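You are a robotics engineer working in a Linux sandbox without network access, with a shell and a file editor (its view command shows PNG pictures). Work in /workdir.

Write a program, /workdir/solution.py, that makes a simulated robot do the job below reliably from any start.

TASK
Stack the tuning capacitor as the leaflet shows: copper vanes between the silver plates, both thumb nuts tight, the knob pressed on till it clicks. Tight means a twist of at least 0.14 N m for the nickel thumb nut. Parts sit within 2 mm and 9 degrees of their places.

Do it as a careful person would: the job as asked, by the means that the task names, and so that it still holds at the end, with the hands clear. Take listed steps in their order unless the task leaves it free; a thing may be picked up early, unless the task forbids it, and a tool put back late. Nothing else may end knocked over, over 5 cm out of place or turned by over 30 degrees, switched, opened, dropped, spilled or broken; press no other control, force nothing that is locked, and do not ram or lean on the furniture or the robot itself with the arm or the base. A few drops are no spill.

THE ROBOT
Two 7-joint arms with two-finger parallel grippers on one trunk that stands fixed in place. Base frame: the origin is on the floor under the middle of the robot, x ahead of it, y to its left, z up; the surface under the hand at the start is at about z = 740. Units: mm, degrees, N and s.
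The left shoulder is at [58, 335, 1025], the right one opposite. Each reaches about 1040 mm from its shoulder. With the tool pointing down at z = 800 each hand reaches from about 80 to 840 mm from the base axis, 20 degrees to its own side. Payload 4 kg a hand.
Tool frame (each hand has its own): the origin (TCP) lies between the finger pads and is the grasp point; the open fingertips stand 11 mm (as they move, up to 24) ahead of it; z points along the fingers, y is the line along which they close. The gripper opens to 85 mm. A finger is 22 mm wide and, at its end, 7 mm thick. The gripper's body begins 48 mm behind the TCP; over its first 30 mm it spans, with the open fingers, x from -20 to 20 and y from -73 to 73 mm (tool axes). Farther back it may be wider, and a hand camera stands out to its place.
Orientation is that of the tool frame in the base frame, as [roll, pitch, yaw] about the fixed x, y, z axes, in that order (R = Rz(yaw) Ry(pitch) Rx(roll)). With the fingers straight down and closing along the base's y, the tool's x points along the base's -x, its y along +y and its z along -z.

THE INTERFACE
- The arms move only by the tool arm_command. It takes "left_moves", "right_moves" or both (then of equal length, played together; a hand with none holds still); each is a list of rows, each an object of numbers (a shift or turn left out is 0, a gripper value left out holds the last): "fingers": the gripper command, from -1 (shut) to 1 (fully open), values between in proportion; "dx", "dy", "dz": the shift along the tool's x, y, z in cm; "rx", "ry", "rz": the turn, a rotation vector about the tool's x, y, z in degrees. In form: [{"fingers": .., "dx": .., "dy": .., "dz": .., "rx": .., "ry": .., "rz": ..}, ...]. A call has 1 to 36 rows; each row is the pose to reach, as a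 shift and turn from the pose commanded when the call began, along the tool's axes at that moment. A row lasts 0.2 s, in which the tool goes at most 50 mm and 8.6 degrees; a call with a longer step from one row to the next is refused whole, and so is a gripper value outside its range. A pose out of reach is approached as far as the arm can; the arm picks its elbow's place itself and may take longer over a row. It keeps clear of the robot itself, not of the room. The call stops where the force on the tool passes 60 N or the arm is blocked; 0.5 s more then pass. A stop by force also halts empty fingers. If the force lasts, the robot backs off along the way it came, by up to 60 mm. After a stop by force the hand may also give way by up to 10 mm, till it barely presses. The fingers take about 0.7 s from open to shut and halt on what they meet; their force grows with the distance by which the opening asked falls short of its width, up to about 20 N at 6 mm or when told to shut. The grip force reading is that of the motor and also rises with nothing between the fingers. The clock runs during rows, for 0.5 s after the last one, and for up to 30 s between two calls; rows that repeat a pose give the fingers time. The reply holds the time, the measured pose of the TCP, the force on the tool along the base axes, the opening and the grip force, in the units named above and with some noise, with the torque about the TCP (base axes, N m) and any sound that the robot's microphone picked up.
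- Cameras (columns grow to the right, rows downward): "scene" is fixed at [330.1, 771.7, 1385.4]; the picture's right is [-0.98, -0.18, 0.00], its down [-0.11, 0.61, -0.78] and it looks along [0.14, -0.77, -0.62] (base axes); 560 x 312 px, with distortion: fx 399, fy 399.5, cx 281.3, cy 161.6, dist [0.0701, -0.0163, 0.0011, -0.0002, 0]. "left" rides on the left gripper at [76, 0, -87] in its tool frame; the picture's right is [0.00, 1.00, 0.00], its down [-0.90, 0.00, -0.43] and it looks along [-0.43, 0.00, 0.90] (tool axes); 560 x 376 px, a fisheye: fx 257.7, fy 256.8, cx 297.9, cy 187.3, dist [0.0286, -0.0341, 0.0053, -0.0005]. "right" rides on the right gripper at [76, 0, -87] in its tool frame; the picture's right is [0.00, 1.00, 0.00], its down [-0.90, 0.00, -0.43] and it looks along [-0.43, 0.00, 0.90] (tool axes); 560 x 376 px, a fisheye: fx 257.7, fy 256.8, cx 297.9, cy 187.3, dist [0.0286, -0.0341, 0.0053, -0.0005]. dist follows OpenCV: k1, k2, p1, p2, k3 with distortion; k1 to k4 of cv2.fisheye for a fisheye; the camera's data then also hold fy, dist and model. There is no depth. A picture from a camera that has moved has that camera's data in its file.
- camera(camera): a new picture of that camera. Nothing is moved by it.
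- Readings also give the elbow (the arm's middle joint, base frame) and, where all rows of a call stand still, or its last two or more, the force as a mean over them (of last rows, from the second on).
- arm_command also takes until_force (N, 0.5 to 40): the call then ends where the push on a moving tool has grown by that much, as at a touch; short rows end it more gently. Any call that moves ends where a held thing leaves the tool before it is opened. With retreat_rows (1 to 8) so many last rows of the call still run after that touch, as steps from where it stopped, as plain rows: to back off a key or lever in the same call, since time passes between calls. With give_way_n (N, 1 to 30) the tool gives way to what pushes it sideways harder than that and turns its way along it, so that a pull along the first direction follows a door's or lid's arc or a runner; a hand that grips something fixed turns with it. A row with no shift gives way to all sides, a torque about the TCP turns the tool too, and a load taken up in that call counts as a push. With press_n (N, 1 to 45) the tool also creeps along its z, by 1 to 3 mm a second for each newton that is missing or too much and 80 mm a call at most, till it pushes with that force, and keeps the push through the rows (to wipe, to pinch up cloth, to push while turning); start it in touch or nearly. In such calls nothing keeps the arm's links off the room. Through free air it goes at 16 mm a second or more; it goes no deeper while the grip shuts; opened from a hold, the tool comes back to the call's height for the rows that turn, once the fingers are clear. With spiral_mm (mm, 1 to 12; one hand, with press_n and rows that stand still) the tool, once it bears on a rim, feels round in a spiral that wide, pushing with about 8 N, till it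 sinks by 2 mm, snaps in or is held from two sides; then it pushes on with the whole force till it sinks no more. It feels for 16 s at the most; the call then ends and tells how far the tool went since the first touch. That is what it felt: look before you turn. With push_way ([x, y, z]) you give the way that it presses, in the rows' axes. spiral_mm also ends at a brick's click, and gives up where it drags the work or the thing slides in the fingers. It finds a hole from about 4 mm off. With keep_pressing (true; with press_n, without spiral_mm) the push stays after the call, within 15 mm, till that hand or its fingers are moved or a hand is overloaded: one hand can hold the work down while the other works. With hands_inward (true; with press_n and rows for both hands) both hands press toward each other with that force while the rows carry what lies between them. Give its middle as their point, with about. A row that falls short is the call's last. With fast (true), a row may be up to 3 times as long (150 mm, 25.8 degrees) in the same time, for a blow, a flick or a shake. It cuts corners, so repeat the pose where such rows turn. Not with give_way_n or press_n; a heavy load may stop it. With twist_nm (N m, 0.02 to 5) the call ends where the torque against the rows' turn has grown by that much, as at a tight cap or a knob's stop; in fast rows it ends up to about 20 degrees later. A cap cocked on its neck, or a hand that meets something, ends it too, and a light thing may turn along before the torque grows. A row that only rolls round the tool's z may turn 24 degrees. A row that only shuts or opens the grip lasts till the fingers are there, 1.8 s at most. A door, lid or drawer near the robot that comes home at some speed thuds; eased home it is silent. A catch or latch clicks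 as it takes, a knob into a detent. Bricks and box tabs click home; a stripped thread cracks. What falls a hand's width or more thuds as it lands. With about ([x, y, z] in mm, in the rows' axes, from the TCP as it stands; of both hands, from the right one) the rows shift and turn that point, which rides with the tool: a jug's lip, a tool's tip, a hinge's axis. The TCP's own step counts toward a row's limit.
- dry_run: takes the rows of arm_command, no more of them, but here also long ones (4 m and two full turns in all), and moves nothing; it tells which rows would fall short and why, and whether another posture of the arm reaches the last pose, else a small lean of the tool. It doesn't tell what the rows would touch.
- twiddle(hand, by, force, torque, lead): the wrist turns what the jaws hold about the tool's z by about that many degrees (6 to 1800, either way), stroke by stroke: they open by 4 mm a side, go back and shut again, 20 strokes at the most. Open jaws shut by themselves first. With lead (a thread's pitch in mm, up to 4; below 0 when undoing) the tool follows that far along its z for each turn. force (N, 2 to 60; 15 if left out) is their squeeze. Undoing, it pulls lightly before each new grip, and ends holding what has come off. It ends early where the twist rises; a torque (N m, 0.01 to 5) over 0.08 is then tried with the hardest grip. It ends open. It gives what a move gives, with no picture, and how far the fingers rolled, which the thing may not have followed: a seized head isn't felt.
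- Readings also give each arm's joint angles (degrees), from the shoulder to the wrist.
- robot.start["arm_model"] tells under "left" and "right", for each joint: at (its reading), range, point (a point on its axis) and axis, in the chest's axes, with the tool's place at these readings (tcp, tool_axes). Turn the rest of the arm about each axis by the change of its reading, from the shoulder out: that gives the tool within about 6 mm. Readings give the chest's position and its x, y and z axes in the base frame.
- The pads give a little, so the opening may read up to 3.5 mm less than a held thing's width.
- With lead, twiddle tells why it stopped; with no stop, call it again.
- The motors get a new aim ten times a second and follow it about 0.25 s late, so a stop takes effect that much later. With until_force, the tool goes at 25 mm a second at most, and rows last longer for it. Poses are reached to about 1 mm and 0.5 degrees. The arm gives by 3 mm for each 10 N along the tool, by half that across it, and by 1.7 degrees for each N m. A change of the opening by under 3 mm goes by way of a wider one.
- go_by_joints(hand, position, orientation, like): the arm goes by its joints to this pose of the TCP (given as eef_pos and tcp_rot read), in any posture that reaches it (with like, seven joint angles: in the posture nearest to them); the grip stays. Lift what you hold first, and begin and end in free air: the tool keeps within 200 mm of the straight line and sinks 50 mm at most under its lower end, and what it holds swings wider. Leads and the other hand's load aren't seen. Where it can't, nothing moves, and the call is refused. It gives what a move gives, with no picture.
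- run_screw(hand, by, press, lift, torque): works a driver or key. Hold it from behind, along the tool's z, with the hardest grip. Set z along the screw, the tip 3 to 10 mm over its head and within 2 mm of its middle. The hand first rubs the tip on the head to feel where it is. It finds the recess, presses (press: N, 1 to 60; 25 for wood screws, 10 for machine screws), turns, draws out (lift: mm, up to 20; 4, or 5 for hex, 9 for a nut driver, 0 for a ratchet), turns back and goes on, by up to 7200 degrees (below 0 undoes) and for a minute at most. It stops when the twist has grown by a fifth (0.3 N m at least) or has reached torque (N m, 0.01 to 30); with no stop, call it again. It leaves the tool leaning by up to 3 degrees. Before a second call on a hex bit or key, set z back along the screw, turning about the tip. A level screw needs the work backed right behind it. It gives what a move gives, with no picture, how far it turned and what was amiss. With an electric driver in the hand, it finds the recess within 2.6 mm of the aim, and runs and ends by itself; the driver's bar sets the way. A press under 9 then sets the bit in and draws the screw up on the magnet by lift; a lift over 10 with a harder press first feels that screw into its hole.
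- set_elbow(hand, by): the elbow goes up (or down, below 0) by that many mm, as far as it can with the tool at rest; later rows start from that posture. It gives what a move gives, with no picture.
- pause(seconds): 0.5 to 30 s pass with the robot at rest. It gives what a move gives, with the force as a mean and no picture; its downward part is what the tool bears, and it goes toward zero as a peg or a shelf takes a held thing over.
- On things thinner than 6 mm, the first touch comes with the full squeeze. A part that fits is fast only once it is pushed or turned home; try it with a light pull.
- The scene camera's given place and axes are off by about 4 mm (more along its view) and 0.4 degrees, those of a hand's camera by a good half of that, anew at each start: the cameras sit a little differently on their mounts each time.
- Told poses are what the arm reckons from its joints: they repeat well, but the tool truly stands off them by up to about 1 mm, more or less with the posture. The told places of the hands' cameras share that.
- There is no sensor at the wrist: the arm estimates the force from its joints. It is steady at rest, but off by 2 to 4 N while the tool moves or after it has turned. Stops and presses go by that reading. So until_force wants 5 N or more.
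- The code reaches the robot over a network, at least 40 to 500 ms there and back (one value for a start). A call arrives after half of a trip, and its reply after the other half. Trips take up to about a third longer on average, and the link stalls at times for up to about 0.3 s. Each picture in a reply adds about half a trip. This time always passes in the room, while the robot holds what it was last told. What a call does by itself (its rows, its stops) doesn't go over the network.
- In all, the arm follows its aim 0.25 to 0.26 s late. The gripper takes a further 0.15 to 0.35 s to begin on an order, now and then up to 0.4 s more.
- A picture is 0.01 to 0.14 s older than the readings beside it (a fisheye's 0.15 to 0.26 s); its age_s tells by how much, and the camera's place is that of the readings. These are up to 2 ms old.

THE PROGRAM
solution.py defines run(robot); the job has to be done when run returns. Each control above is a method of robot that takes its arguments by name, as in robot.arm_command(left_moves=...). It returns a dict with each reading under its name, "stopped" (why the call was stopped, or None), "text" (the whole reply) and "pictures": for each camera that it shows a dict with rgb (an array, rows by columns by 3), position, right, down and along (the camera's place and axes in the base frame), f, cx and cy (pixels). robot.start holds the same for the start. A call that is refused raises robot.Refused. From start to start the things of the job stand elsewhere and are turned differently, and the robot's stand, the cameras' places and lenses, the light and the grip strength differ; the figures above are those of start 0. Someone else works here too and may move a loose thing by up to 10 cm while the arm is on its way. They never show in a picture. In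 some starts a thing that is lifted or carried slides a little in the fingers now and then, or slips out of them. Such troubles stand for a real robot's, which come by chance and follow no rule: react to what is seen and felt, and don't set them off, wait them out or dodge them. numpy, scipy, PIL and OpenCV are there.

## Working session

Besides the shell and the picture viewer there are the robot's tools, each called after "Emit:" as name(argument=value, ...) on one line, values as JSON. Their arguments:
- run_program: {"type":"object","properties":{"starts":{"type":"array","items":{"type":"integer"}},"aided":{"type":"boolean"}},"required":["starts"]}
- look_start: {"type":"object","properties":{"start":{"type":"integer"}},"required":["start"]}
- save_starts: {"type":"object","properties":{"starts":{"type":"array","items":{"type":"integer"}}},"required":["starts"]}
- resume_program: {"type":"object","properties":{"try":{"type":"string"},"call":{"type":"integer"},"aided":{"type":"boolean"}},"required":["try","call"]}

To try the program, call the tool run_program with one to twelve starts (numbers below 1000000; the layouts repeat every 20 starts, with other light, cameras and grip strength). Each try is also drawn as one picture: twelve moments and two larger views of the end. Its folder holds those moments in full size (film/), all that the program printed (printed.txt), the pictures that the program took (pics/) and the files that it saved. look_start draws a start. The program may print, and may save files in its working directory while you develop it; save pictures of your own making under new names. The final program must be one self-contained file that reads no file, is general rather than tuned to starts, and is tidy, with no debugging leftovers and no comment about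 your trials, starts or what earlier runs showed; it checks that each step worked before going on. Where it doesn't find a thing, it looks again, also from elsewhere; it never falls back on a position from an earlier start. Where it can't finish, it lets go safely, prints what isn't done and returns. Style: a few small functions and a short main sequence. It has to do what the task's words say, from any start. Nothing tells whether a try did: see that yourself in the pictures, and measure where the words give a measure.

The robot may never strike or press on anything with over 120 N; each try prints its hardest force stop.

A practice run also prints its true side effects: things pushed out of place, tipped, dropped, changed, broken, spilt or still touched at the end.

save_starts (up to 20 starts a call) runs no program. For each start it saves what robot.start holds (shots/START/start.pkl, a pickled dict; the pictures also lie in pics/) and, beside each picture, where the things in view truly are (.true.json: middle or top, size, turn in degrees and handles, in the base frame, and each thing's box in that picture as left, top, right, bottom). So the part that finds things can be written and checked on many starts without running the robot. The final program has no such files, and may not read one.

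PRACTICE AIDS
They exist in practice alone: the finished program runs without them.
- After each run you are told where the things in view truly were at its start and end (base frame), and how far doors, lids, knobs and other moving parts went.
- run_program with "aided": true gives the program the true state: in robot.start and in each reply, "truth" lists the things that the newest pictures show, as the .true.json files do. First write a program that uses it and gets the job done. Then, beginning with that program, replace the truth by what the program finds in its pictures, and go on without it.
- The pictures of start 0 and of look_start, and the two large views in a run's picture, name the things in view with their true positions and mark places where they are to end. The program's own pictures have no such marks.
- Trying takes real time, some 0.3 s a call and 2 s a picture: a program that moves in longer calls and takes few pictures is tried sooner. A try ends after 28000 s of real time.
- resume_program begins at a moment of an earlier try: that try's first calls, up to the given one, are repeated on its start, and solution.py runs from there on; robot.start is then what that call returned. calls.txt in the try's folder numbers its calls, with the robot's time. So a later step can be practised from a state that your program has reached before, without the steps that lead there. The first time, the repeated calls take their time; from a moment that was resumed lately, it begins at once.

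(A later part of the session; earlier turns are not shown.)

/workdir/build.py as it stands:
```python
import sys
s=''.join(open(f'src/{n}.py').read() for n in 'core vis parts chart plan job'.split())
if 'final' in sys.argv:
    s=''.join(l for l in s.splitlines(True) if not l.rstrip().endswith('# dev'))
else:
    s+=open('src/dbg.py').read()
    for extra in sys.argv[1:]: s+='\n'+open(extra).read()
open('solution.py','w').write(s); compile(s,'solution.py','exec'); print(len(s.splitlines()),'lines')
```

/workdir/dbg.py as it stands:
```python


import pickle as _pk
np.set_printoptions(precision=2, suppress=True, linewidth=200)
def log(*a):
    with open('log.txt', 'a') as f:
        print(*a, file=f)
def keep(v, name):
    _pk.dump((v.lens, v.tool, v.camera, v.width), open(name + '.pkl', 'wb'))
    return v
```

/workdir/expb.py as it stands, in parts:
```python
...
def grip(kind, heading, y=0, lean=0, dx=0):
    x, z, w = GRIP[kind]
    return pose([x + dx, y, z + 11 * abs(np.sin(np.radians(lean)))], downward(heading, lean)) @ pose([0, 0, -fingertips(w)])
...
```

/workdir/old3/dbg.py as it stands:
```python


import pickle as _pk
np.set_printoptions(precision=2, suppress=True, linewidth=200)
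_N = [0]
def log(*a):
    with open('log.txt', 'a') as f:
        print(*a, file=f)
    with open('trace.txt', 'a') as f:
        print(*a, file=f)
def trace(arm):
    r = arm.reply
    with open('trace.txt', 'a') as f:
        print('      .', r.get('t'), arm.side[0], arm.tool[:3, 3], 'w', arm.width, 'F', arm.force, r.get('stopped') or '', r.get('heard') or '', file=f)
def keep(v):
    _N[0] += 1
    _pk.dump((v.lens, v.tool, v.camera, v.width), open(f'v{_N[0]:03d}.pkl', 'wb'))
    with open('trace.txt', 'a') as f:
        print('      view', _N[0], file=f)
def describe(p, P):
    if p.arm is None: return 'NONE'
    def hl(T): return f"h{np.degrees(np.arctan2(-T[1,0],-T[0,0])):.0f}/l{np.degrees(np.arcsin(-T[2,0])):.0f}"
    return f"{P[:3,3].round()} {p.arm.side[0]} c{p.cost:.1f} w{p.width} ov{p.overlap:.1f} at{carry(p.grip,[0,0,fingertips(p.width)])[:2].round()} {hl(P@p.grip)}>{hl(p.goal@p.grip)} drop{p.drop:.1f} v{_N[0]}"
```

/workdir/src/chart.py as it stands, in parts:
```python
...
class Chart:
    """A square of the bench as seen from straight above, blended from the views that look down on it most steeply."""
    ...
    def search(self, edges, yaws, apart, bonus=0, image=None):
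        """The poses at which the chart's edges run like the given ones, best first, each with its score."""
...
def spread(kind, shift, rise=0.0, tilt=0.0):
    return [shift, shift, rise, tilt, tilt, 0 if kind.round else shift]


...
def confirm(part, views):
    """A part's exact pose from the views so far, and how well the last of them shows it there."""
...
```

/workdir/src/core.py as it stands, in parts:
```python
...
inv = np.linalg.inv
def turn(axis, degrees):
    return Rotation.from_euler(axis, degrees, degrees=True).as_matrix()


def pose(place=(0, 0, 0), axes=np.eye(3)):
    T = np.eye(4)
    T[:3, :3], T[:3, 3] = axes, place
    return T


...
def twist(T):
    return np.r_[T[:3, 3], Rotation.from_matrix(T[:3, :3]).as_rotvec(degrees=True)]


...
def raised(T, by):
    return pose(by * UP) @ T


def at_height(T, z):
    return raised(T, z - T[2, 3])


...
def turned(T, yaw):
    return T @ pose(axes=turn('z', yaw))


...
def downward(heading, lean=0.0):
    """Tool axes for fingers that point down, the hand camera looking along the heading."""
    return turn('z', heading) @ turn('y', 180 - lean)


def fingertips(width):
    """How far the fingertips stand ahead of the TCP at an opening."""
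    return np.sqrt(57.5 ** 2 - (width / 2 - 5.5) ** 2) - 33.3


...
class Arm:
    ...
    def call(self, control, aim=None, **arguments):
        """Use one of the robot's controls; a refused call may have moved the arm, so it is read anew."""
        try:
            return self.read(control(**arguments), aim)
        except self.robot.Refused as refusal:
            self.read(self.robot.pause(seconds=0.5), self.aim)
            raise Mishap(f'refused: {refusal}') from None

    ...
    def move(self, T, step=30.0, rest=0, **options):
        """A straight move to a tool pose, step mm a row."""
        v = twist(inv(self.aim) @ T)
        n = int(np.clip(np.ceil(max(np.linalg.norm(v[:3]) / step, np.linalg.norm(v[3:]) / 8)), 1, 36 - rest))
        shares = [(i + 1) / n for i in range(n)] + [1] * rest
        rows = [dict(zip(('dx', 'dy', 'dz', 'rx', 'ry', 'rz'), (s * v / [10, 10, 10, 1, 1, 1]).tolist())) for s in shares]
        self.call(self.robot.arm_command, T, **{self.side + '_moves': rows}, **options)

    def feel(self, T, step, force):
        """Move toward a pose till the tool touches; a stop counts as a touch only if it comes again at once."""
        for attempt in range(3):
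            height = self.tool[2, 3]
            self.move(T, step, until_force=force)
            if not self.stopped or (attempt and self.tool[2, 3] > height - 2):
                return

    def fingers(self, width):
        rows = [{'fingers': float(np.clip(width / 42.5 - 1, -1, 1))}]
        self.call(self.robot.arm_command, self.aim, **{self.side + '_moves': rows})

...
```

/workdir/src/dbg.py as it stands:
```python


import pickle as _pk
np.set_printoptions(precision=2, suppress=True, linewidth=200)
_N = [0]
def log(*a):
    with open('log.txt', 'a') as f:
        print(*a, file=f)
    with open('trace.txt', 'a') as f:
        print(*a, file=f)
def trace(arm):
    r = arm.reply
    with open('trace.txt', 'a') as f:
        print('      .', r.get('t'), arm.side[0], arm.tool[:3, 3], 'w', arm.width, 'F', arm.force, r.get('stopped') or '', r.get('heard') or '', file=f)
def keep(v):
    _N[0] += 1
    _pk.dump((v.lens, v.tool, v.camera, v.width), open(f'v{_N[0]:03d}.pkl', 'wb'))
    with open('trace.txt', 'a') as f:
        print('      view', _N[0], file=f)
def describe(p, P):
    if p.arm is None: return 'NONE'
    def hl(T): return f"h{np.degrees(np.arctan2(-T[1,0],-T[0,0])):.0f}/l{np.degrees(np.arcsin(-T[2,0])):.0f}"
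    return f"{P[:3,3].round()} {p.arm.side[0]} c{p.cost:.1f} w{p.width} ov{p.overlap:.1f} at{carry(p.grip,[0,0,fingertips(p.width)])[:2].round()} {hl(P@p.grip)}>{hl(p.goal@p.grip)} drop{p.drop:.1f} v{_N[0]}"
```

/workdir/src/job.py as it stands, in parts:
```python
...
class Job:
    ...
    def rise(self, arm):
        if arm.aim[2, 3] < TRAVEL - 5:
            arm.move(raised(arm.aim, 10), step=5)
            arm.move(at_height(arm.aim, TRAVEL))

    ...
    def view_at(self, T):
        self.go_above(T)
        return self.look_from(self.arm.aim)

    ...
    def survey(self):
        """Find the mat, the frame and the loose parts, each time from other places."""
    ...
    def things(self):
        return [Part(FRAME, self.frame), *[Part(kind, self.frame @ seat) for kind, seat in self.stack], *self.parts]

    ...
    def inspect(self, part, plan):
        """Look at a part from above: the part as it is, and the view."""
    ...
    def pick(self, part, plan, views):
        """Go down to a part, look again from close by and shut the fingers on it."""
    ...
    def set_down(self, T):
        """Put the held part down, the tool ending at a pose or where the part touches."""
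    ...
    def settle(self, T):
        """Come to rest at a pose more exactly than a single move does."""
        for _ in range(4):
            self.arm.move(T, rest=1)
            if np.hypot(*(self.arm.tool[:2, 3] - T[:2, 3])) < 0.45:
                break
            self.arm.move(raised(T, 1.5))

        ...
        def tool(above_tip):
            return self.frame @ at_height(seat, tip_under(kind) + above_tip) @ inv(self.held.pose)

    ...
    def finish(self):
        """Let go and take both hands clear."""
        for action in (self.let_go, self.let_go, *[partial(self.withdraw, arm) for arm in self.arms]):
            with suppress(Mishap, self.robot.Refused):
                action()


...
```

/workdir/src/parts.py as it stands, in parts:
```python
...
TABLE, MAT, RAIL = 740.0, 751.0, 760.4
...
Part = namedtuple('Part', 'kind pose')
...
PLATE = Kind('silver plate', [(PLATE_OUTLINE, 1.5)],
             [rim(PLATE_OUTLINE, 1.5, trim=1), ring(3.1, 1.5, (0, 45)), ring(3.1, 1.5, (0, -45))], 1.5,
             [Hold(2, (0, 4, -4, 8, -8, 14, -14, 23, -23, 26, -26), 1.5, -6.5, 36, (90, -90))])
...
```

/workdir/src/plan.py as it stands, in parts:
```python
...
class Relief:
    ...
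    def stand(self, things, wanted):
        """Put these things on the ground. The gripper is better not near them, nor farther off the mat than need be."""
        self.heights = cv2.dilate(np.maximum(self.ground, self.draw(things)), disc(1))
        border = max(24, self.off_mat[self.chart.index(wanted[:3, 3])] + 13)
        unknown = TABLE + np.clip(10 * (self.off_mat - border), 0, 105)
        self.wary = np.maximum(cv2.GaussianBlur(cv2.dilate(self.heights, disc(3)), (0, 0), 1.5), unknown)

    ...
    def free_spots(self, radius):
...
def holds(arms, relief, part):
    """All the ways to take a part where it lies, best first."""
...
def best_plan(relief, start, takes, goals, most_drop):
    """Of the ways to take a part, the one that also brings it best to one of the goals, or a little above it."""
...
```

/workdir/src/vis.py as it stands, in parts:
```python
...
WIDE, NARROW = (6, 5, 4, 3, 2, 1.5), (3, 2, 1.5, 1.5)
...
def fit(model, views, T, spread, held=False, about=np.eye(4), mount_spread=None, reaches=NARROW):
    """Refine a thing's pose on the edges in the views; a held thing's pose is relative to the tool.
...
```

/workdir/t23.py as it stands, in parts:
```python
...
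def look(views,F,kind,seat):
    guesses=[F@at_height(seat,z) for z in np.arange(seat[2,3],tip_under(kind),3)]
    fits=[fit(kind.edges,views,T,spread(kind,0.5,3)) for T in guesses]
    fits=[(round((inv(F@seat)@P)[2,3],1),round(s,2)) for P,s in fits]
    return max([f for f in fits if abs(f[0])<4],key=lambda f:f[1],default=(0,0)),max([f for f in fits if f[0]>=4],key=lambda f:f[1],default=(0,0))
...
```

Emit:
run_program(starts=[55,48,43,50])

```text
start 55: the program ran to its end; ended at 2047 s after 1110 calls; force stops 0; side effects: none; picture: runs/019_start55/film.png
truly, at the start (base frame, mm): capacitor frame middle [456.0, 35.0, 802.0], turned -90.0 degrees; fixed plate middle [325.0, 230.0, 761.0], turned -90.0 degrees; brass spacer middle [479.0, 328.0, 746.0], turned -154.0 degrees; brass spacer middle [238.0, 80.0, 745.0], turned -97.0 degrees; copper moving vane middle [326.0, -170.0, 757.0], turned -90.0 degrees; fixed plate middle [395.0, 230.0, 761.0], turned -90.0 degrees; brass spacer middle [370.0, 313.0, 756.0], turned 170.0 degrees; brass spacer middle [612.0, 254.0, 745.0], turned -177.0 degrees; copper moving vane middle [414.0, -170.0, 757.0], turned -90.0 degrees; fixed plate middle [465.0, 230.0, 761.0], turned -90.0 degrees; brass spacer middle [551.0, 131.0, 756.0], turned -74.0 degrees; brass spacer middle [272.0, 138.0, 756.0], turned 75.0 degrees; copper moving vane middle [502.0, -170.0, 757.0], turned -90.0 degrees; fixed plate middle [535.0, 230.0, 761.0], turned -90.0 degrees; brass spacer middle [236.0, -152.0, 745.0], turned 27.0 degrees; brass spacer middle [561.0, -151.0, 756.0], turned 18.0 degrees
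truly, at the end (base frame, mm): capacitor frame middle [456.0, 35.0, 802.0], turned -90.0 degrees; fixed plate middle [473.0, 35.0, 806.0], turned -90.0 degrees; copper moving vane middle [271.0, -46.0, 752.0], turned -97.0 degrees; fixed plate middle [473.0, 35.0, 784.0], turned -90.0 degrees; brass spacer middle [471.0, -10.0, 812.0], turned 171.0 degrees; copper moving vane middle [459.0, 35.0, 794.0], turned -90.0 degrees; fixed plate middle [521.0, 121.0, 758.0], turned -25.0 degrees; brass spacer middle [419.0, 85.0, 776.0], turned 6.0 degrees; copper moving vane middle [459.0, 35.0, 806.0], turned -90.0 degrees; fixed plate middle [473.0, 35.0, 795.0], turned -90.0 degrees; brass spacer middle [471.0, 80.0, 812.0], turned 10.0 degrees; top plate middle [554.0, 35.0, 764.0], turned -90.0 degrees; nickel thumb nut middle [291.0, -87.0, 757.0], turned 125.0 degrees; nickel thumb nut middle [363.0, -77.0, 757.0], turned -90.0 degrees; skirted knob middle [464.0, -82.0, 761.0], turned -90.0 degrees; blue t-shirt middle [472.0, 488.0, 788.0], its own corners (two of the hem, then the upper outer ends) [[464.0, 582.0, 748.0], [492.0, 478.0, 746.0], [343.0, 568.0, 756.0], [532.0, 558.0, 745.0]], the middle of its top edge [440.0, 377.0, 748.0], 12% lying open
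Step 1: the silver plate slipped out of the fingers
Step 3: the spacer slipped out of the fingers
Step 3: the spacer is not where it was
Step 4: the copper vane slipped out of the fingers
Step 5: the silver plate slipped out of the fingers
Step 6: the spacer slipped out of the fingers
Step 9: a part lies where the fingers cannot take it
Step 9: the silver plate slipped out of the fingers
Step 9: a part lies where the fingers cannot take it
Step 12: the copper vane slipped out of the fingers
Step 12: a copper vane is missing
Step 12: a copper vane is missing
Step 12: a copper vane is missing
Step 12: a copper vane is missing
Step 12: a copper vane is missing
Step 12: a copper vane is missing
Step 12: a copper vane is missing
Not done: copper vane, silver plate, spacer, spacer, top plate, thumb nut, thumb nut, knob

start 48: the program ran to its end; ended at 2476 s after 1410 calls; force stops 0; side effects: none; picture: runs/019_start48/film.png
truly, at the start (base frame, mm): capacitor frame middle [456.0, 85.0, 802.0], turned -90.0 degrees; fixed plate middle [325.0, 280.0, 761.0], turned -90.0 degrees; brass spacer middle [485.0, 355.0, 756.0], turned 88.0 degrees; brass spacer middle [612.0, 324.0, 745.0], turned 72.0 degrees; copper moving vane middle [326.0, -120.0, 757.0], turned -90.0 degrees; fixed plate middle [395.0, 280.0, 761.0], turned -90.0 degrees; brass spacer middle [252.0, 346.0, 745.0], turned 107.0 degrees; brass spacer middle [279.0, 183.0, 756.0], turned 104.0 degrees; copper moving vane middle [414.0, -120.0, 757.0], turned -90.0 degrees; fixed plate middle [465.0, 280.0, 761.0], turned -90.0 degrees; brass spacer middle [613.0, 225.0, 745.0], turned -23.0 degrees; brass spacer middle [580.0, 270.0, 756.0], turned -166.0 degrees; copper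 moving vane middle [502.0, -120.0, 757.0], turned -90.0 degrees; fixed plate middle [535.0, 280.0, 761.0], turned -90.0 degrees; brass spacer middle [553.0, -88.0, 756.0], turned -116.0 degrees; brass spacer middle [246.0, -130.0, 745.0], turned 103.0 degrees
truly, at the end (base frame, mm): capacitor frame middle [456.0, 85.0, 802.0], turned -90.0 degrees; fixed plate middle [473.0, 85.0, 806.0], turned -90.0 degrees; copper moving vane middle [459.0, 85.0, 817.0], turned -89.0 degrees; fixed plate middle [473.0, 85.0, 784.0], turned -90.0 degrees; brass spacer middle [252.0, 346.0, 745.0], turned 107.0 degrees; brass spacer middle [471.0, 130.0, 812.0], turned -84.0 degrees; copper moving vane middle [459.0, 85.0, 794.0], turned -90.0 degrees; fixed plate middle [452.0, 202.0, 752.0], turned -35.0 degrees; brass spacer middle [537.0, 133.0, 756.0], turned -19.0 degrees; copper moving vane middle [459.0, 85.0, 806.0], turned -90.0 degrees; fixed plate middle [473.0, 85.0, 795.0], turned -90.0 degrees; brass spacer middle [471.0, 40.0, 812.0], turned 113.0 degrees; top plate middle [554.0, 85.0, 764.0], turned -90.0 degrees; nickel thumb nut middle [307.0, -27.0, 757.0], turned -90.0 degrees; nickel thumb nut middle [363.0, -9.0, 757.0], turned -67.0 degrees; skirted knob middle [463.0, -34.0, 761.0], turned -90.0 degrees
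Step 1: the silver plate slipped out of the fingers
Step 3: the spacer is not where it was
Step 3: the spacer slipped out of the fingers
Step 4: the copper vane slipped out of the fingers
Step 5: the silver plate slipped out of the fingers
Step 6: the fingers met something by the spacer
Step 6: the spacer slipped out of the fingers
Step 7: the fingers met something by the spacer
Step 9: the fingers did not take the silver plate
Step 9: the silver plate slipped out of the fingers
Step 9: the fingers did not take the silver plate
Step 9: the silver plate slipped out of the fingers
Step 11: a part lies where the fingers cannot take it
Step 12: the copper vane slipped out of the fingers
Step 13: the fingers did not take the silver plate
Step 13: the fingers did not take the silver plate
Step 13: the fingers did not take the silver plate
Step 13: the fingers did not take the silver plate
Step 13: the fingers did not take the silver plate
Step 13: the fingers did not take the silver plate
Step 13: the fingers did not take the silver plate
Step 13: the fingers did not take the silver plate
Not done: silver plate, spacer, spacer, top plate, thumb nut, thumb nut, knob

start 43: the program ran to its end; ended at 1672 s after 950 calls; force stops 0; side effects: none; picture: runs/019_start43/film.png
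truly, at the start (base frame, mm): capacitor frame middle [456.0, 85.0, 802.0], turned -90.0 degrees; fixed plate middle [325.0, 280.0, 761.0], turned -90.0 degrees; brass spacer middle [516.0, -14.0, 756.0], turned 147.0 degrees; brass spacer middle [542.0, 173.0, 756.0], turned -77.0 degrees; copper moving vane middle [318.0, -126.0, 757.0], turned 26.0 degrees; fixed plate middle [395.0, 280.0, 761.0], turned -90.0 degrees; brass spacer middle [258.0, 61.0, 745.0], turned -4.0 degrees; brass spacer middle [304.0, 7.0, 756.0], turned 80.0 degrees; copper moving vane middle [414.0, -120.0, 757.0], turned -90.0 degrees; fixed plate middle [465.0, 280.0, 761.0], turned -90.0 degrees; brass spacer middle [242.0, -50.0, 745.0], turned 48.0 degrees; brass spacer middle [365.0, 202.0, 756.0], turned -148.0 degrees; copper moving vane middle [502.0, -120.0, 757.0], turned -90.0 degrees; fixed plate middle [535.0, 280.0, 761.0], turned -90.0 degrees; brass spacer middle [549.0, -45.0, 756.0], turned 11.0 degrees; brass spacer middle [452.0, 190.0, 756.0], turned 27.0 degrees
truly, at the end (base frame, mm): capacitor frame middle [456.0, 85.0, 802.0], turned -90.0 degrees; fixed plate middle [360.0, 192.0, 752.0], turned -106.0 degrees; brass spacer middle [470.0, 130.0, 789.0], turned 144.0 degrees; brass spacer middle [531.0, 192.0, 758.0], turned 41.0 degrees; copper moving vane middle [459.0, 85.0, 794.0], turned -90.0 degrees; fixed plate middle [473.0, 86.0, 784.0], turned -90.0 degrees; brass spacer middle [258.0, 61.0, 745.0], turned -4.0 degrees; brass spacer middle [304.0, 7.0, 756.0], turned 80.0 degrees; copper moving vane middle [459.0, 85.0, 806.0], turned -90.0 degrees; fixed plate middle [534.0, 185.0, 752.0], turned -17.0 degrees; brass spacer middle [242.0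, -50.0, 745.0], turned 48.0 degrees; copper moving vane middle [459.0, -14.0, 777.0], turned -73.0 degrees; fixed plate middle [473.0, 85.0, 795.0], turned -90.0 degrees; brass spacer middle [471.0, 130.0, 801.0], turned -7.0 degrees; brass spacer middle [471.0, 40.0, 801.0], turned 27.0 degrees; top plate middle [553.0, 85.0, 764.0], turned -90.0 degrees
Step 1: the silver plate slipped out of the fingers
Step 2: a part lies where the fingers cannot take it
Step 3: the spacer is not where it was
Step 3: the spacer slipped out of the fingers
Step 4: the copper vane slipped out of the fingers
Step 5: the silver plate slipped out of the fingers
Step 6: the spacer slipped out of the fingers
Step 9: the fingers did not take the silver plate
Step 9: the silver plate slipped out of the fingers
Step 9: the fingers did not take the silver plate
Step 9: the fingers did not take the silver plate
Step 9: the fingers did not take the silver plate
Step 9: the fingers did not take the silver plate
Step 9: the fingers did not take the silver plate
Step 9: the fingers did not take the silver plate
Not done: silver plate, spacer, spacer, copper vane, silver plate, spacer, spacer, top plate, thumb nut, thumb nut, knob

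start 50: the program ran to its end; ended at 1832 s after 1074 calls; force stops 0; side effects: none; picture: runs/019_start50/film.png
truly, at the start (base frame, mm): capacitor frame middle [556.0, 35.0, 802.0], turned -90.0 degrees; fixed plate middle [425.0, 230.0, 761.0], turned -90.0 degrees; brass spacer middle [726.0, 85.0, 745.0], turned 89.0 degrees; brass spacer middle [377.0, 280.0, 756.0], turned 127.0 degrees; copper moving vane middle [405.0, -154.0, 757.0], turned 92.0 degrees; fixed plate middle [495.0, 230.0, 761.0], turned -90.0 degrees; brass spacer middle [341.0, 95.0, 745.0], turned -62.0 degrees; brass spacer middle [408.0, 41.0, 756.0], turned 57.0 degrees; copper moving vane middle [514.0, -170.0, 757.0], turned -90.0 degrees; fixed plate middle [565.0, 230.0, 761.0], turned -90.0 degrees; brass spacer middle [343.0, 309.0, 745.0], turned 88.0 degrees; copper moving vane middle [602.0, -170.0, 757.0], turned -90.0 degrees; fixed plate middle [635.0, 230.0, 761.0], turned -90.0 degrees; brass spacer middle [384.0, 213.0, 756.0], turned -174.0 degrees; brass spacer middle [444.0, 117.0, 756.0], turned -33.0 degrees; top plate middle [653.0, 35.0, 764.0], turned -90.0 degrees
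truly, at the end (base frame, mm): capacitor frame middle [556.0, 35.0, 802.0], turned -90.0 degrees; fixed plate middle [573.0, 35.0, 806.0], turned -90.0 degrees; brass spacer middle [377.0, 280.0, 756.0], turned 127.0 degrees; copper moving vane middle [559.0, 35.0, 806.0], turned -90.0 degrees; fixed plate middle [573.0, 36.0, 784.0], turned -90.0 degrees; fixed plate middle [567.0, 150.0, 752.0], turned 143.0 degrees; brass spacer middle [343.0, 309.0, 745.0], turned 88.0 degrees; brass spacer middle [571.0, 81.0, 812.0], turned 52.0 degrees; copper moving vane middle [626.0, 33.0, 773.0], turned 3.0 degrees; fixed plate middle [573.0, 36.0, 795.0], turned -90.0 degrees; brass spacer middle [571.0, -10.0, 812.0], turned -173.0 degrees; top plate middle [654.0, 35.0, 764.0], turned -90.0 degrees; nickel thumb nut middle [407.0, -77.0, 757.0], turned -90.0 degrees; nickel thumb nut middle [463.0, -77.0, 757.0], turned -90.0 degrees; skirted knob middle [566.0, -80.0, 761.0], turned -92.0 degrees; blue t-shirt middle [572.0, 488.0, 788.0], its own corners (two of the hem, then the upper outer ends) [[564.0, 583.0, 748.0], [592.0, 478.0, 746.0], [443.0, 569.0, 756.0], [632.0, 558.0, 745.0]], the middle of its top edge [540.0, 378.0, 748.0], 12% lying open
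Step 1: the silver plate slipped out of the fingers
Step 2: the spacer is not where it was
Step 3: the spacer slipped out of the fingers
Step 4: the copper vane slipped out of the fingers
Step 5: the silver plate slipped out of the fingers
Step 6: the spacer slipped out of the fingers
Step 9: the fingers did not take the silver plate
Step 9: the silver plate slipped out of the fingers
Step 12: a copper vane is missing
Step 12: a copper vane is missing
Step 12: a copper vane is missing
Step 12: a copper vane is missing
Step 12: a copper vane is missing
Step 12: a copper vane is missing
Step 12: a copper vane is missing
Step 12: a copper vane is missing
Not done: copper vane, silver plate, spacer, spacer, top plate, thumb nut, thumb nut, knob
```

```bash
cd /workdir; awk '/^STEP 12 silver plate 0/{f=1} /^STEP 12 silver plate 2/{f=0} f' runs/019_start48/trace.txt | grep -A9 "^  plan" | cut -c1-130 | sed 's/  */ /g' | head -14; grep -h -B2 "did not take" runs/019_start*/trace.txt | grep "l \[\|r \[" | sed 's/  */ /g' | awk '{print $6,$8}' | tr -d ']' | tr '\n' ';' | cut -c1-700
```

```text
 plan True [454. 212. 751.] l c7.0 w36 ov0.9 at[ 2. -26.] h162/l0>h90/l0 drop0.0 v263
 . 1885.7 l [480.3 206.3 905.2] w 84.8 F [ 0.3 0.1 -1. ] 
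 . 1887.1 l [480.3 206.2 905.2] w 44.0 F [ 0.1 0. -0.9] 
 . 1892.1 l [479.9 206.4 799. ] w 44.0 F [ 1.5 -0.1 0.1] 
 . 1893.3 l [479.9 206.4 799.4] w 44.0 F [1.5 0.1 0.2] 
 view 264
 near [ 0. -0.12 1.02 0. 0. 0.13] 1.0
 . 1894.5 l [479.7 206.5 789.3] w 44.0 F [-0.7 1.6 0.1] 
 . 1897.0 l [479.8 206.6 772.7] w 44.0 F [-0.7 -0.6 0. ] 
 . 1902.6 l [480.8 205.9 776. ] w 0.0 F [-0.7 -1.3 6.4] 
--
 plan False [453. 209. 751.] l c9.2 w36 ov0.9 at[ 2. -4.] h160/l0>h150/l0 drop0.0 v272
 . 1948.3 l [457.9 210.3 904.8] w 84.8 F [ 0.4 -1.1 -0.3] 
 . 1949.7 l [457.9 210.3 904.9] w 44.8 F [ 0.3 -0.9 -0.1] 
775.2 44.4;776.7 0.0;773. w;776.2 0.0;774.8 44.1;776.3 0.0;773. w;776.2 0.0;772.7 44.4;776.2 0.0;773. w;776.2 0.0;772.8 44.4;776.2 0.0;772.8 44.0;776. w;772.8 44.5;776.2 0.0;772.7 44.0;776. w;773. w;776. w;773.1 44.0;776.5 1.1;772.8 44.5;776.1 0.0;772.7 44.0;775.9 0.0;775.2 44.5;776.3 0.0;772.7 44.0;776. w;772.7 44.0;775.9 0.0;772.7 43.5;776.2 0.0;
```

```bash
cd /workdir && cat > x_flat.py <<'EOF'
def run(robot):
    """Dev: ways of pinching up a plate that lies flat."""
    job = Job(robot); job.survey()
    part = [p for p in job.parts if p.kind is PLATE][0]
    job.parts = [p for p in job.parts if p is not part]
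    job.relief.stand(job.things(), part.pose)
    spots = [turned(s, yaw) for s in job.relief.free_spots(45) for yaw in range(0, 360, 30)]
    plan = best_plan(job.relief, part.pose, holds(job.arms, job.relief, part), spots, 8)
    part, view = job.inspect(part, plan); job.pick(part, plan, [view]); job.set_down(plan.goal @ plan.grip)
    part = Part(PLATE, plan.goal); arm = job.arm
    for name, opening, lift, ask, y in [('a', 44, 0, 0, 0), ('b', 41, 0, 0, 23), ('c', 41, -1.5, 0, 23), ('d', 41, 0, 31, 23), ('e', 41, 'press', 0, 23), ('f', 41, 0.8, 0, 23)]:
        part, view = job.inspect(part, plan)
        P = at_height(part.pose, MAT)
        R = inv(P) @ arm.aim
        T = P @ pose([2, y, 1.5 - fingertips(36) * -1 - 1.5], R[:3, :3] if 0 else plan.grip[:3, :3])
        T = P @ pose([2, y, fingertips(36)], downward(90 if plan.grip[1, 0] < 0 else -90))
        arm.move(at_height(T, 860)); arm.fingers(opening); arm.move(raised(T, 25), rest=2)
        Q = confirm(Part(PLATE, P), [view, arm.look()])[0]
        T = pose(np.r_[(Q - P)[:2, 3], 0]) @ T
        job.settle(raised(T, 8)); arm.feel(raised(T, -8), 1, 5)
        z0 = arm.tool[2, 3] - fingertips(opening); st = bool(arm.stopped); f0 = arm.force[2]
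        if lift == 'press':
            arm.call(robot.arm_command, **{arm.side + '_moves': [{'fingers': opening / 42.5 - 1}] * 4 + [{'fingers': -1}] * 4}, press_n=6)
        else:
            if lift: arm.move(raised(arm.aim, lift))
            arm.fingers(ask)
        z1, w1, f1, s1 = arm.tool[2, 3] - fingertips(max(arm.width, 0)), arm.width, arm.force[2], arm.squeeze
        A = arm.tool.copy()
        arm.move(raised(arm.aim, 10), step=3); arm.move(raised(arm.aim, 40)); 
        if ask and arm.width > 30: arm.fingers(0)
        for s in (1, -1, 1, -1): arm.move(pose([0, 40 * s, 0]) @ arm.aim, step=40)
        v = arm.look(); H, sh = fit(PLATE.edges, [v], inv(A) @ Q, [1, 1, 1, 3, 3, 1], held=True)
        print(name, f'touch {z0:.1f} {st} F{f0:.0f} | shut {z1:.1f} w{w1} F{f1:.0f} N{s1} | up w{arm.width} share {sh:.2f}', twist(inv(inv(A) @ Q) @ H).round(1))
        arm.feel(raised(A, 0.5), 3, 6); arm.fingers(50); job.rise(arm)
    job.finish()
EOF
python build.py x_flat.py
```

```text
1192 lines
```

Emit:
run_program(starts=[48,45])

```text
start 48: the program crashed; ended at 267 s after 157 calls; force stops 0; side effects: none; picture: runs/020_start48/film.png
truly, at the start (base frame, mm): capacitor frame middle [456.0, 85.0, 802.0], turned -90.0 degrees; fixed plate middle [325.0, 280.0, 761.0], turned -90.0 degrees; brass spacer middle [485.0, 355.0, 756.0], turned 88.0 degrees; brass spacer middle [612.0, 324.0, 745.0], turned 72.0 degrees; copper moving vane middle [326.0, -120.0, 757.0], turned -90.0 degrees; fixed plate middle [395.0, 280.0, 761.0], turned -90.0 degrees; brass spacer middle [252.0, 346.0, 745.0], turned 107.0 degrees; brass spacer middle [279.0, 183.0, 756.0], turned 104.0 degrees; copper moving vane middle [414.0, -120.0, 757.0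], turned -90.0 degrees; fixed plate middle [465.0, 280.0, 761.0], turned -90.0 degrees; brass spacer middle [613.0, 225.0, 745.0], turned -23.0 degrees; brass spacer middle [580.0, 270.0, 756.0], turned -166.0 degrees; copper moving vane middle [502.0, -120.0, 757.0], turned -90.0 degrees; fixed plate middle [535.0, 280.0, 761.0], turned -90.0 degrees; brass spacer middle [553.0, -88.0, 756.0], turned -116.0 degrees; brass spacer middle [246.0, -130.0, 745.0], turned 103.0 degrees
truly, at the end (base frame, mm): capacitor frame middle [456.0, 85.0, 802.0], turned -90.0 degrees; fixed plate middle [325.0, 280.0, 761.0], turned -90.0 degrees; brass spacer middle [485.0, 355.0, 756.0], turned 88.0 degrees; copper moving vane middle [326.0, -120.0, 757.0], turned -90.0 degrees; fixed plate middle [395.0, 280.0, 761.0], turned -90.0 degrees; brass spacer middle [252.0, 346.0, 745.0], turned 107.0 degrees; brass spacer middle [279.0, 183.0, 756.0], turned 104.0 degrees; copper moving vane middle [414.0, -120.0, 757.0], turned -90.0 degrees; fixed plate middle [465.0, 280.0, 761.0], turned -90.0 degrees; brass spacer middle [613.0, 225.0, 745.0], turned -23.0 degrees; brass spacer middle [580.0, 270.0, 756.0], turned -166.0 degrees; copper moving vane middle [502.0, -120.0, 757.0], turned -90.0 degrees; fixed plate middle [363.0, 64.0, 752.0], turned -95.0 degrees; brass spacer middle [553.0, -88.0, 756.0], turned -116.0 degrees; brass spacer middle [246.0, -130.0, 745.0], turned 103.0 degrees; top plate middle [554.0, 85.0, 764.0], turned -90.0 degrees
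a touch 750.9 True F0 | shut 752.3 w0.0 F7 N10.6 | up w0.0 share 0.20 [-0.1 -0.1  0.  -0.   0.2 -0. ]
b touch 750.9 True F0 | shut 752.1 w0.0 F8 N11.0 | up w0.0 share 0.36 [-0.9 -1.1 -0.2 -0.   0.4  0.1]
c touch 751.1 True F0 | shut 752.3 w0.0 F12 N11.4 | up w0.0 share 0.36 [ 1.3 -0.1  0.3  0.2 -0.5 -0.2]
d touch 751.4 True F1 | shut 752.3 w31.9 F4 N2.0 | up w0.0 share 0.18 [-0.2 -0.7 -0.   0.1  0.1  0. ]
Traceback (most recent call last):
  File "solution.py", line 1169, in run
    part, view = job.inspect(part, plan)
                 ~~~~~~~~~~~^^^^^^^^^^^^
  File "solution.py", line 888, in inspect
    raise Mishap(f'the {part.kind.name} is not where it was')
<run_path>.Mishap: the silver plate is not where it was

start 45: the program crashed; ended at 168 s after 86 calls; force stops 0; side effects: none; picture: runs/020_start45/film.png
truly, at the start (base frame, mm): capacitor frame middle [456.0, 85.0, 802.0], turned -90.0 degrees; fixed plate middle [325.0, 280.0, 761.0], turned -90.0 degrees; brass spacer middle [330.0, 28.0, 756.0], turned 34.0 degrees; brass spacer middle [610.0, 166.0, 745.0], turned -71.0 degrees; copper moving vane middle [326.0, -120.0, 757.0], turned -90.0 degrees; fixed plate middle [395.0, 280.0, 761.0], turned -90.0 degrees; brass spacer middle [279.0, 91.0, 756.0], turned 87.0 degrees; brass spacer middle [385.0, 182.0, 756.0], turned -72.0 degrees; copper moving vane middle [414.0, -120.0, 757.0], turned -90.0 degrees; fixed plate middle [465.0, 280.0, 761.0], turned -90.0 degrees; brass spacer middle [275.0, 19.0, 756.0], turned 38.0 degrees; brass spacer middle [593.0, 2.0, 756.0], turned 33.0 degrees; copper moving vane middle [502.0, -120.0, 757.0], turned -90.0 degrees; fixed plate middle [535.0, 280.0, 761.0], turned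 -90.0 degrees; brass spacer middle [475.0, 178.0, 756.0], turned -156.0 degrees; brass spacer middle [242.0, 199.0, 745.0], turned 43.0 degrees
truly, at the end (base frame, mm): capacitor frame middle [456.0, 85.0, 802.0], turned -90.0 degrees; fixed plate middle [325.0, 280.0, 761.0], turned -90.0 degrees; brass spacer middle [330.0, 28.0, 756.0], turned 34.0 degrees; brass spacer middle [610.0, 166.0, 745.0], turned -71.0 degrees; copper moving vane middle [326.0, -120.0, 757.0], turned -90.0 degrees; fixed plate middle [395.0, 280.0, 761.0], turned -90.0 degrees; brass spacer middle [279.0, 91.0, 756.0], turned 87.0 degrees; brass spacer middle [385.0, 182.0, 756.0], turned -72.0 degrees; copper moving vane middle [414.0, -120.0, 757.0], turned -90.0 degrees; fixed plate middle [465.0, 280.0, 761.0], turned -90.0 degrees; brass spacer middle [275.0, 19.0, 756.0], turned 38.0 degrees; brass spacer middle [593.0, 2.0, 756.0], turned 33.0 degrees; copper moving vane middle [502.0, -120.0, 757.0], turned -90.0 degrees; fixed plate middle [533.0, -38.0, 752.0], turned -87.0 degrees; brass spacer middle [475.0, 178.0, 756.0], turned -156.0 degrees; brass spacer middle [242.0, 199.0, 745.0], turned 43.0 degrees
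a touch 750.9 True F0 | shut 752.0 w0.0 F0 N31.6 | up w0.0 share 0.48 [-1.4  0.6  0.3  2.2 -0.3  1.6]
Traceback (most recent call last):
  File "solution.py", line 1169, in run
    part, view = job.inspect(part, plan)
                 ~~~~~~~~~~~^^^^^^^^^^^^
  File "solution.py", line 888, in inspect
    raise Mishap(f'the {part.kind.name} is not where it was')
<run_path>.Mishap: the silver plate is not where it was
```

```bash
cd /workdir; cat > x_flat.py <<'EOF'
def run(robot):
    """Dev: ways of getting up a plate that lies flat."""
    job = Job(robot); job.survey()
    part = [p for p in job.parts if p.kind is PLATE][0]
    job.parts = [p for p in job.parts if p is not part]
    job.relief.stand(job.things(), part.pose)
    spots = [turned(s, yaw) for s in job.relief.free_spots(45) for yaw in range(0, 360, 30)]
    plan = best_plan(job.relief, part.pose, holds(job.arms, job.relief, part), spots, 8)
    part, view = job.inspect(part, plan); job.pick(part, plan, [view]); job.set_down(plan.goal @ plan.grip)
    P = plan.goal; arm = job.arm; side = 90 if plan.grip[1, 0] < 0 else -90
    def find():
        arm.fingers(85); v = job.view_at(P @ pose([2, 0, 0], downward(side)))
        T, _ = next(Chart([v], P[:2, 3], 110, MAT + 1.5, 2).search(PLATE.edges, range(0, 360, 4), 40))
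        Q, sh = fit(PLATE.edges, [v], at_height(T, MAT), spread(PLATE, 4), reaches=WIDE)
        return Q, v
    def rows(ws): return {arm.side + '_moves': [{'fingers': w / 42.5 - 1} for w in ws]}
    for name in ('slow', 'lean', 'drag5', 'drag10', 'drag3'):
      try:
        P, view = find()
        opening = 14 if 'drag' in name else 40
        T = P @ pose([2, 0, 11 * np.sin(np.radians(20)) * (name == 'lean')], downward(side, 20 * (name == 'lean'))) @ pose([0, 0, -fingertips(opening)])
        arm.move(at_height(T, 860)); arm.fingers(opening); arm.move(raised(T, 25), rest=2)
        Q = confirm(Part(PLATE, P), [view, arm.look()])[0]
        T = pose(np.r_[(Q - P)[:2, 3], 0]) @ T
        job.settle(raised(T, 8)); arm.feel(raised(T, -8), 1, 5)
        out = f'{name} touch {arm.tool[2, 3] - T[2, 3]:.1f}'
        A = arm.tool.copy()
        if 'drag' in name:
            way = 1 if name != 'drag10' else -1
            G = Q @ pose([0, 30 * way, 0], turn('z', 25 * way))
            arm.move(at_height(G @ inv(Q) @ arm.aim, arm.aim[2, 3]), step=4, press_n=float(name[4:]))
            out += f' moved {twist(inv(A) @ arm.tool).round(1)} F{arm.force} {arm.stopped}'
            B = arm.tool.copy(); job.rise(arm); P = G; P, _ = find()
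            print(out, 'plate off', twist(inv(B @ inv(A) @ Q) @ P).round(1))
            continue
        arm.move(raised(arm.aim, -1))
        for w in (36.8, 33.7, 0):
            arm.fingers(w); out += f' | w{arm.width} z{arm.tool[2, 3] - T[2, 3] - fingertips(max(arm.width, 0)) + fingertips(opening):.1f} F{arm.force[2]:.0f} N{arm.squeeze}'
            arm.look()
        arm.move(raised(arm.aim, 10), step=3); arm.move(raised(arm.aim, 30))
        print(out, '| up', arm.width)
        arm.feel(raised(A, 1), 3, 6); arm.fingers(50); job.rise(arm)
      except Exception as e:
        print(name, repr(e)); job.rise(arm)
    job.finish()
EOF
python build.py x_flat.py
```

```text
1202 lines
```

Emit:
run_program(starts=[45])

```text
start 45: the program ran to its end; ended at 272 s after 167 calls; force stops 0; side effects: none; picture: runs/021_start45/film.png
truly, at the start (base frame, mm): capacitor frame middle [456.0, 85.0, 802.0], turned -90.0 degrees; fixed plate middle [325.0, 280.0, 761.0], turned -90.0 degrees; brass spacer middle [330.0, 28.0, 756.0], turned 34.0 degrees; brass spacer middle [610.0, 166.0, 745.0], turned -71.0 degrees; copper moving vane middle [326.0, -120.0, 757.0], turned -90.0 degrees; fixed plate middle [395.0, 280.0, 761.0], turned -90.0 degrees; brass spacer middle [279.0, 91.0, 756.0], turned 87.0 degrees; brass spacer middle [385.0, 182.0, 756.0], turned -72.0 degrees; copper moving vane middle [414.0, -120.0, 757.0], turned -90.0 degrees; fixed plate middle [465.0, 280.0, 761.0], turned -90.0 degrees; brass spacer middle [275.0, 19.0, 756.0], turned 38.0 degrees; brass spacer middle [593.0, 2.0, 756.0], turned 33.0 degrees; copper moving vane middle [502.0, -120.0, 757.0], turned -90.0 degrees; fixed plate middle [535.0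, 280.0, 761.0], turned -90.0 degrees; brass spacer middle [475.0, 178.0, 756.0], turned -156.0 degrees; brass spacer middle [242.0, 199.0, 745.0], turned 43.0 degrees
truly, at the end (base frame, mm): capacitor frame middle [456.0, 85.0, 802.0], turned -90.0 degrees; fixed plate middle [325.0, 280.0, 761.0], turned -90.0 degrees; brass spacer middle [330.0, 28.0, 756.0], turned 34.0 degrees; brass spacer middle [610.0, 166.0, 745.0], turned -71.0 degrees; copper moving vane middle [326.0, -120.0, 757.0], turned -90.0 degrees; fixed plate middle [395.0, 280.0, 761.0], turned -90.0 degrees; brass spacer middle [279.0, 91.0, 756.0], turned 87.0 degrees; brass spacer middle [385.0, 182.0, 756.0], turned -72.0 degrees; copper moving vane middle [414.0, -120.0, 757.0], turned -90.0 degrees; fixed plate middle [465.0, 280.0, 761.0], turned -90.0 degrees; brass spacer middle [275.0, 19.0, 756.0], turned 38.0 degrees; brass spacer middle [597.0, 2.0, 756.0], turned 32.0 degrees; copper moving vane middle [502.0, -120.0, 757.0], turned -90.0 degrees; fixed plate middle [572.0, -26.0, 752.0], turned -85.0 degrees; brass spacer middle [475.0, 178.0, 756.0], turned -156.0 degrees; brass spacer middle [242.0, 199.0, 745.0], turned 43.0 degrees
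slow touch -0.0 | w35.5 z-0.3 F4 N1.1 | w35.5 z-0.1 F6 N8.8 | w0.0 z1.4 F2 N2.7 | up 0.0
lean touch -0.2 | w36.0 z-0.2 F2 N0.5 | w35.5 z-0.2 F2 N7.3 | w10.0 z0.7 F4 N5.1 | up 0.0
drag5 touch 1.1 moved [-29.2  -0.5  -0.2   0.1   0.2 -24.8] F[-1.2 -0.2  5.3] None plate off [ -4.8  -6.5  -0.7   0.2   0.  -16.8]
drag10 touch 1.2 moved [30.  -2.1  0.2  0.3 -0.  24.9] F[-2.7  4.8  9.4] None plate off [-4.2  4.6 -0.4 -0.1  0.2 16.9]
drag3 touch 1.1 moved [-30.9   1.1  -0.   -0.1   0.3 -24.8] F[ 0.2 -1.2  2.2] None plate off [ -5.6 -12.6  -0.6   0.3  -0.  -18.6]
```

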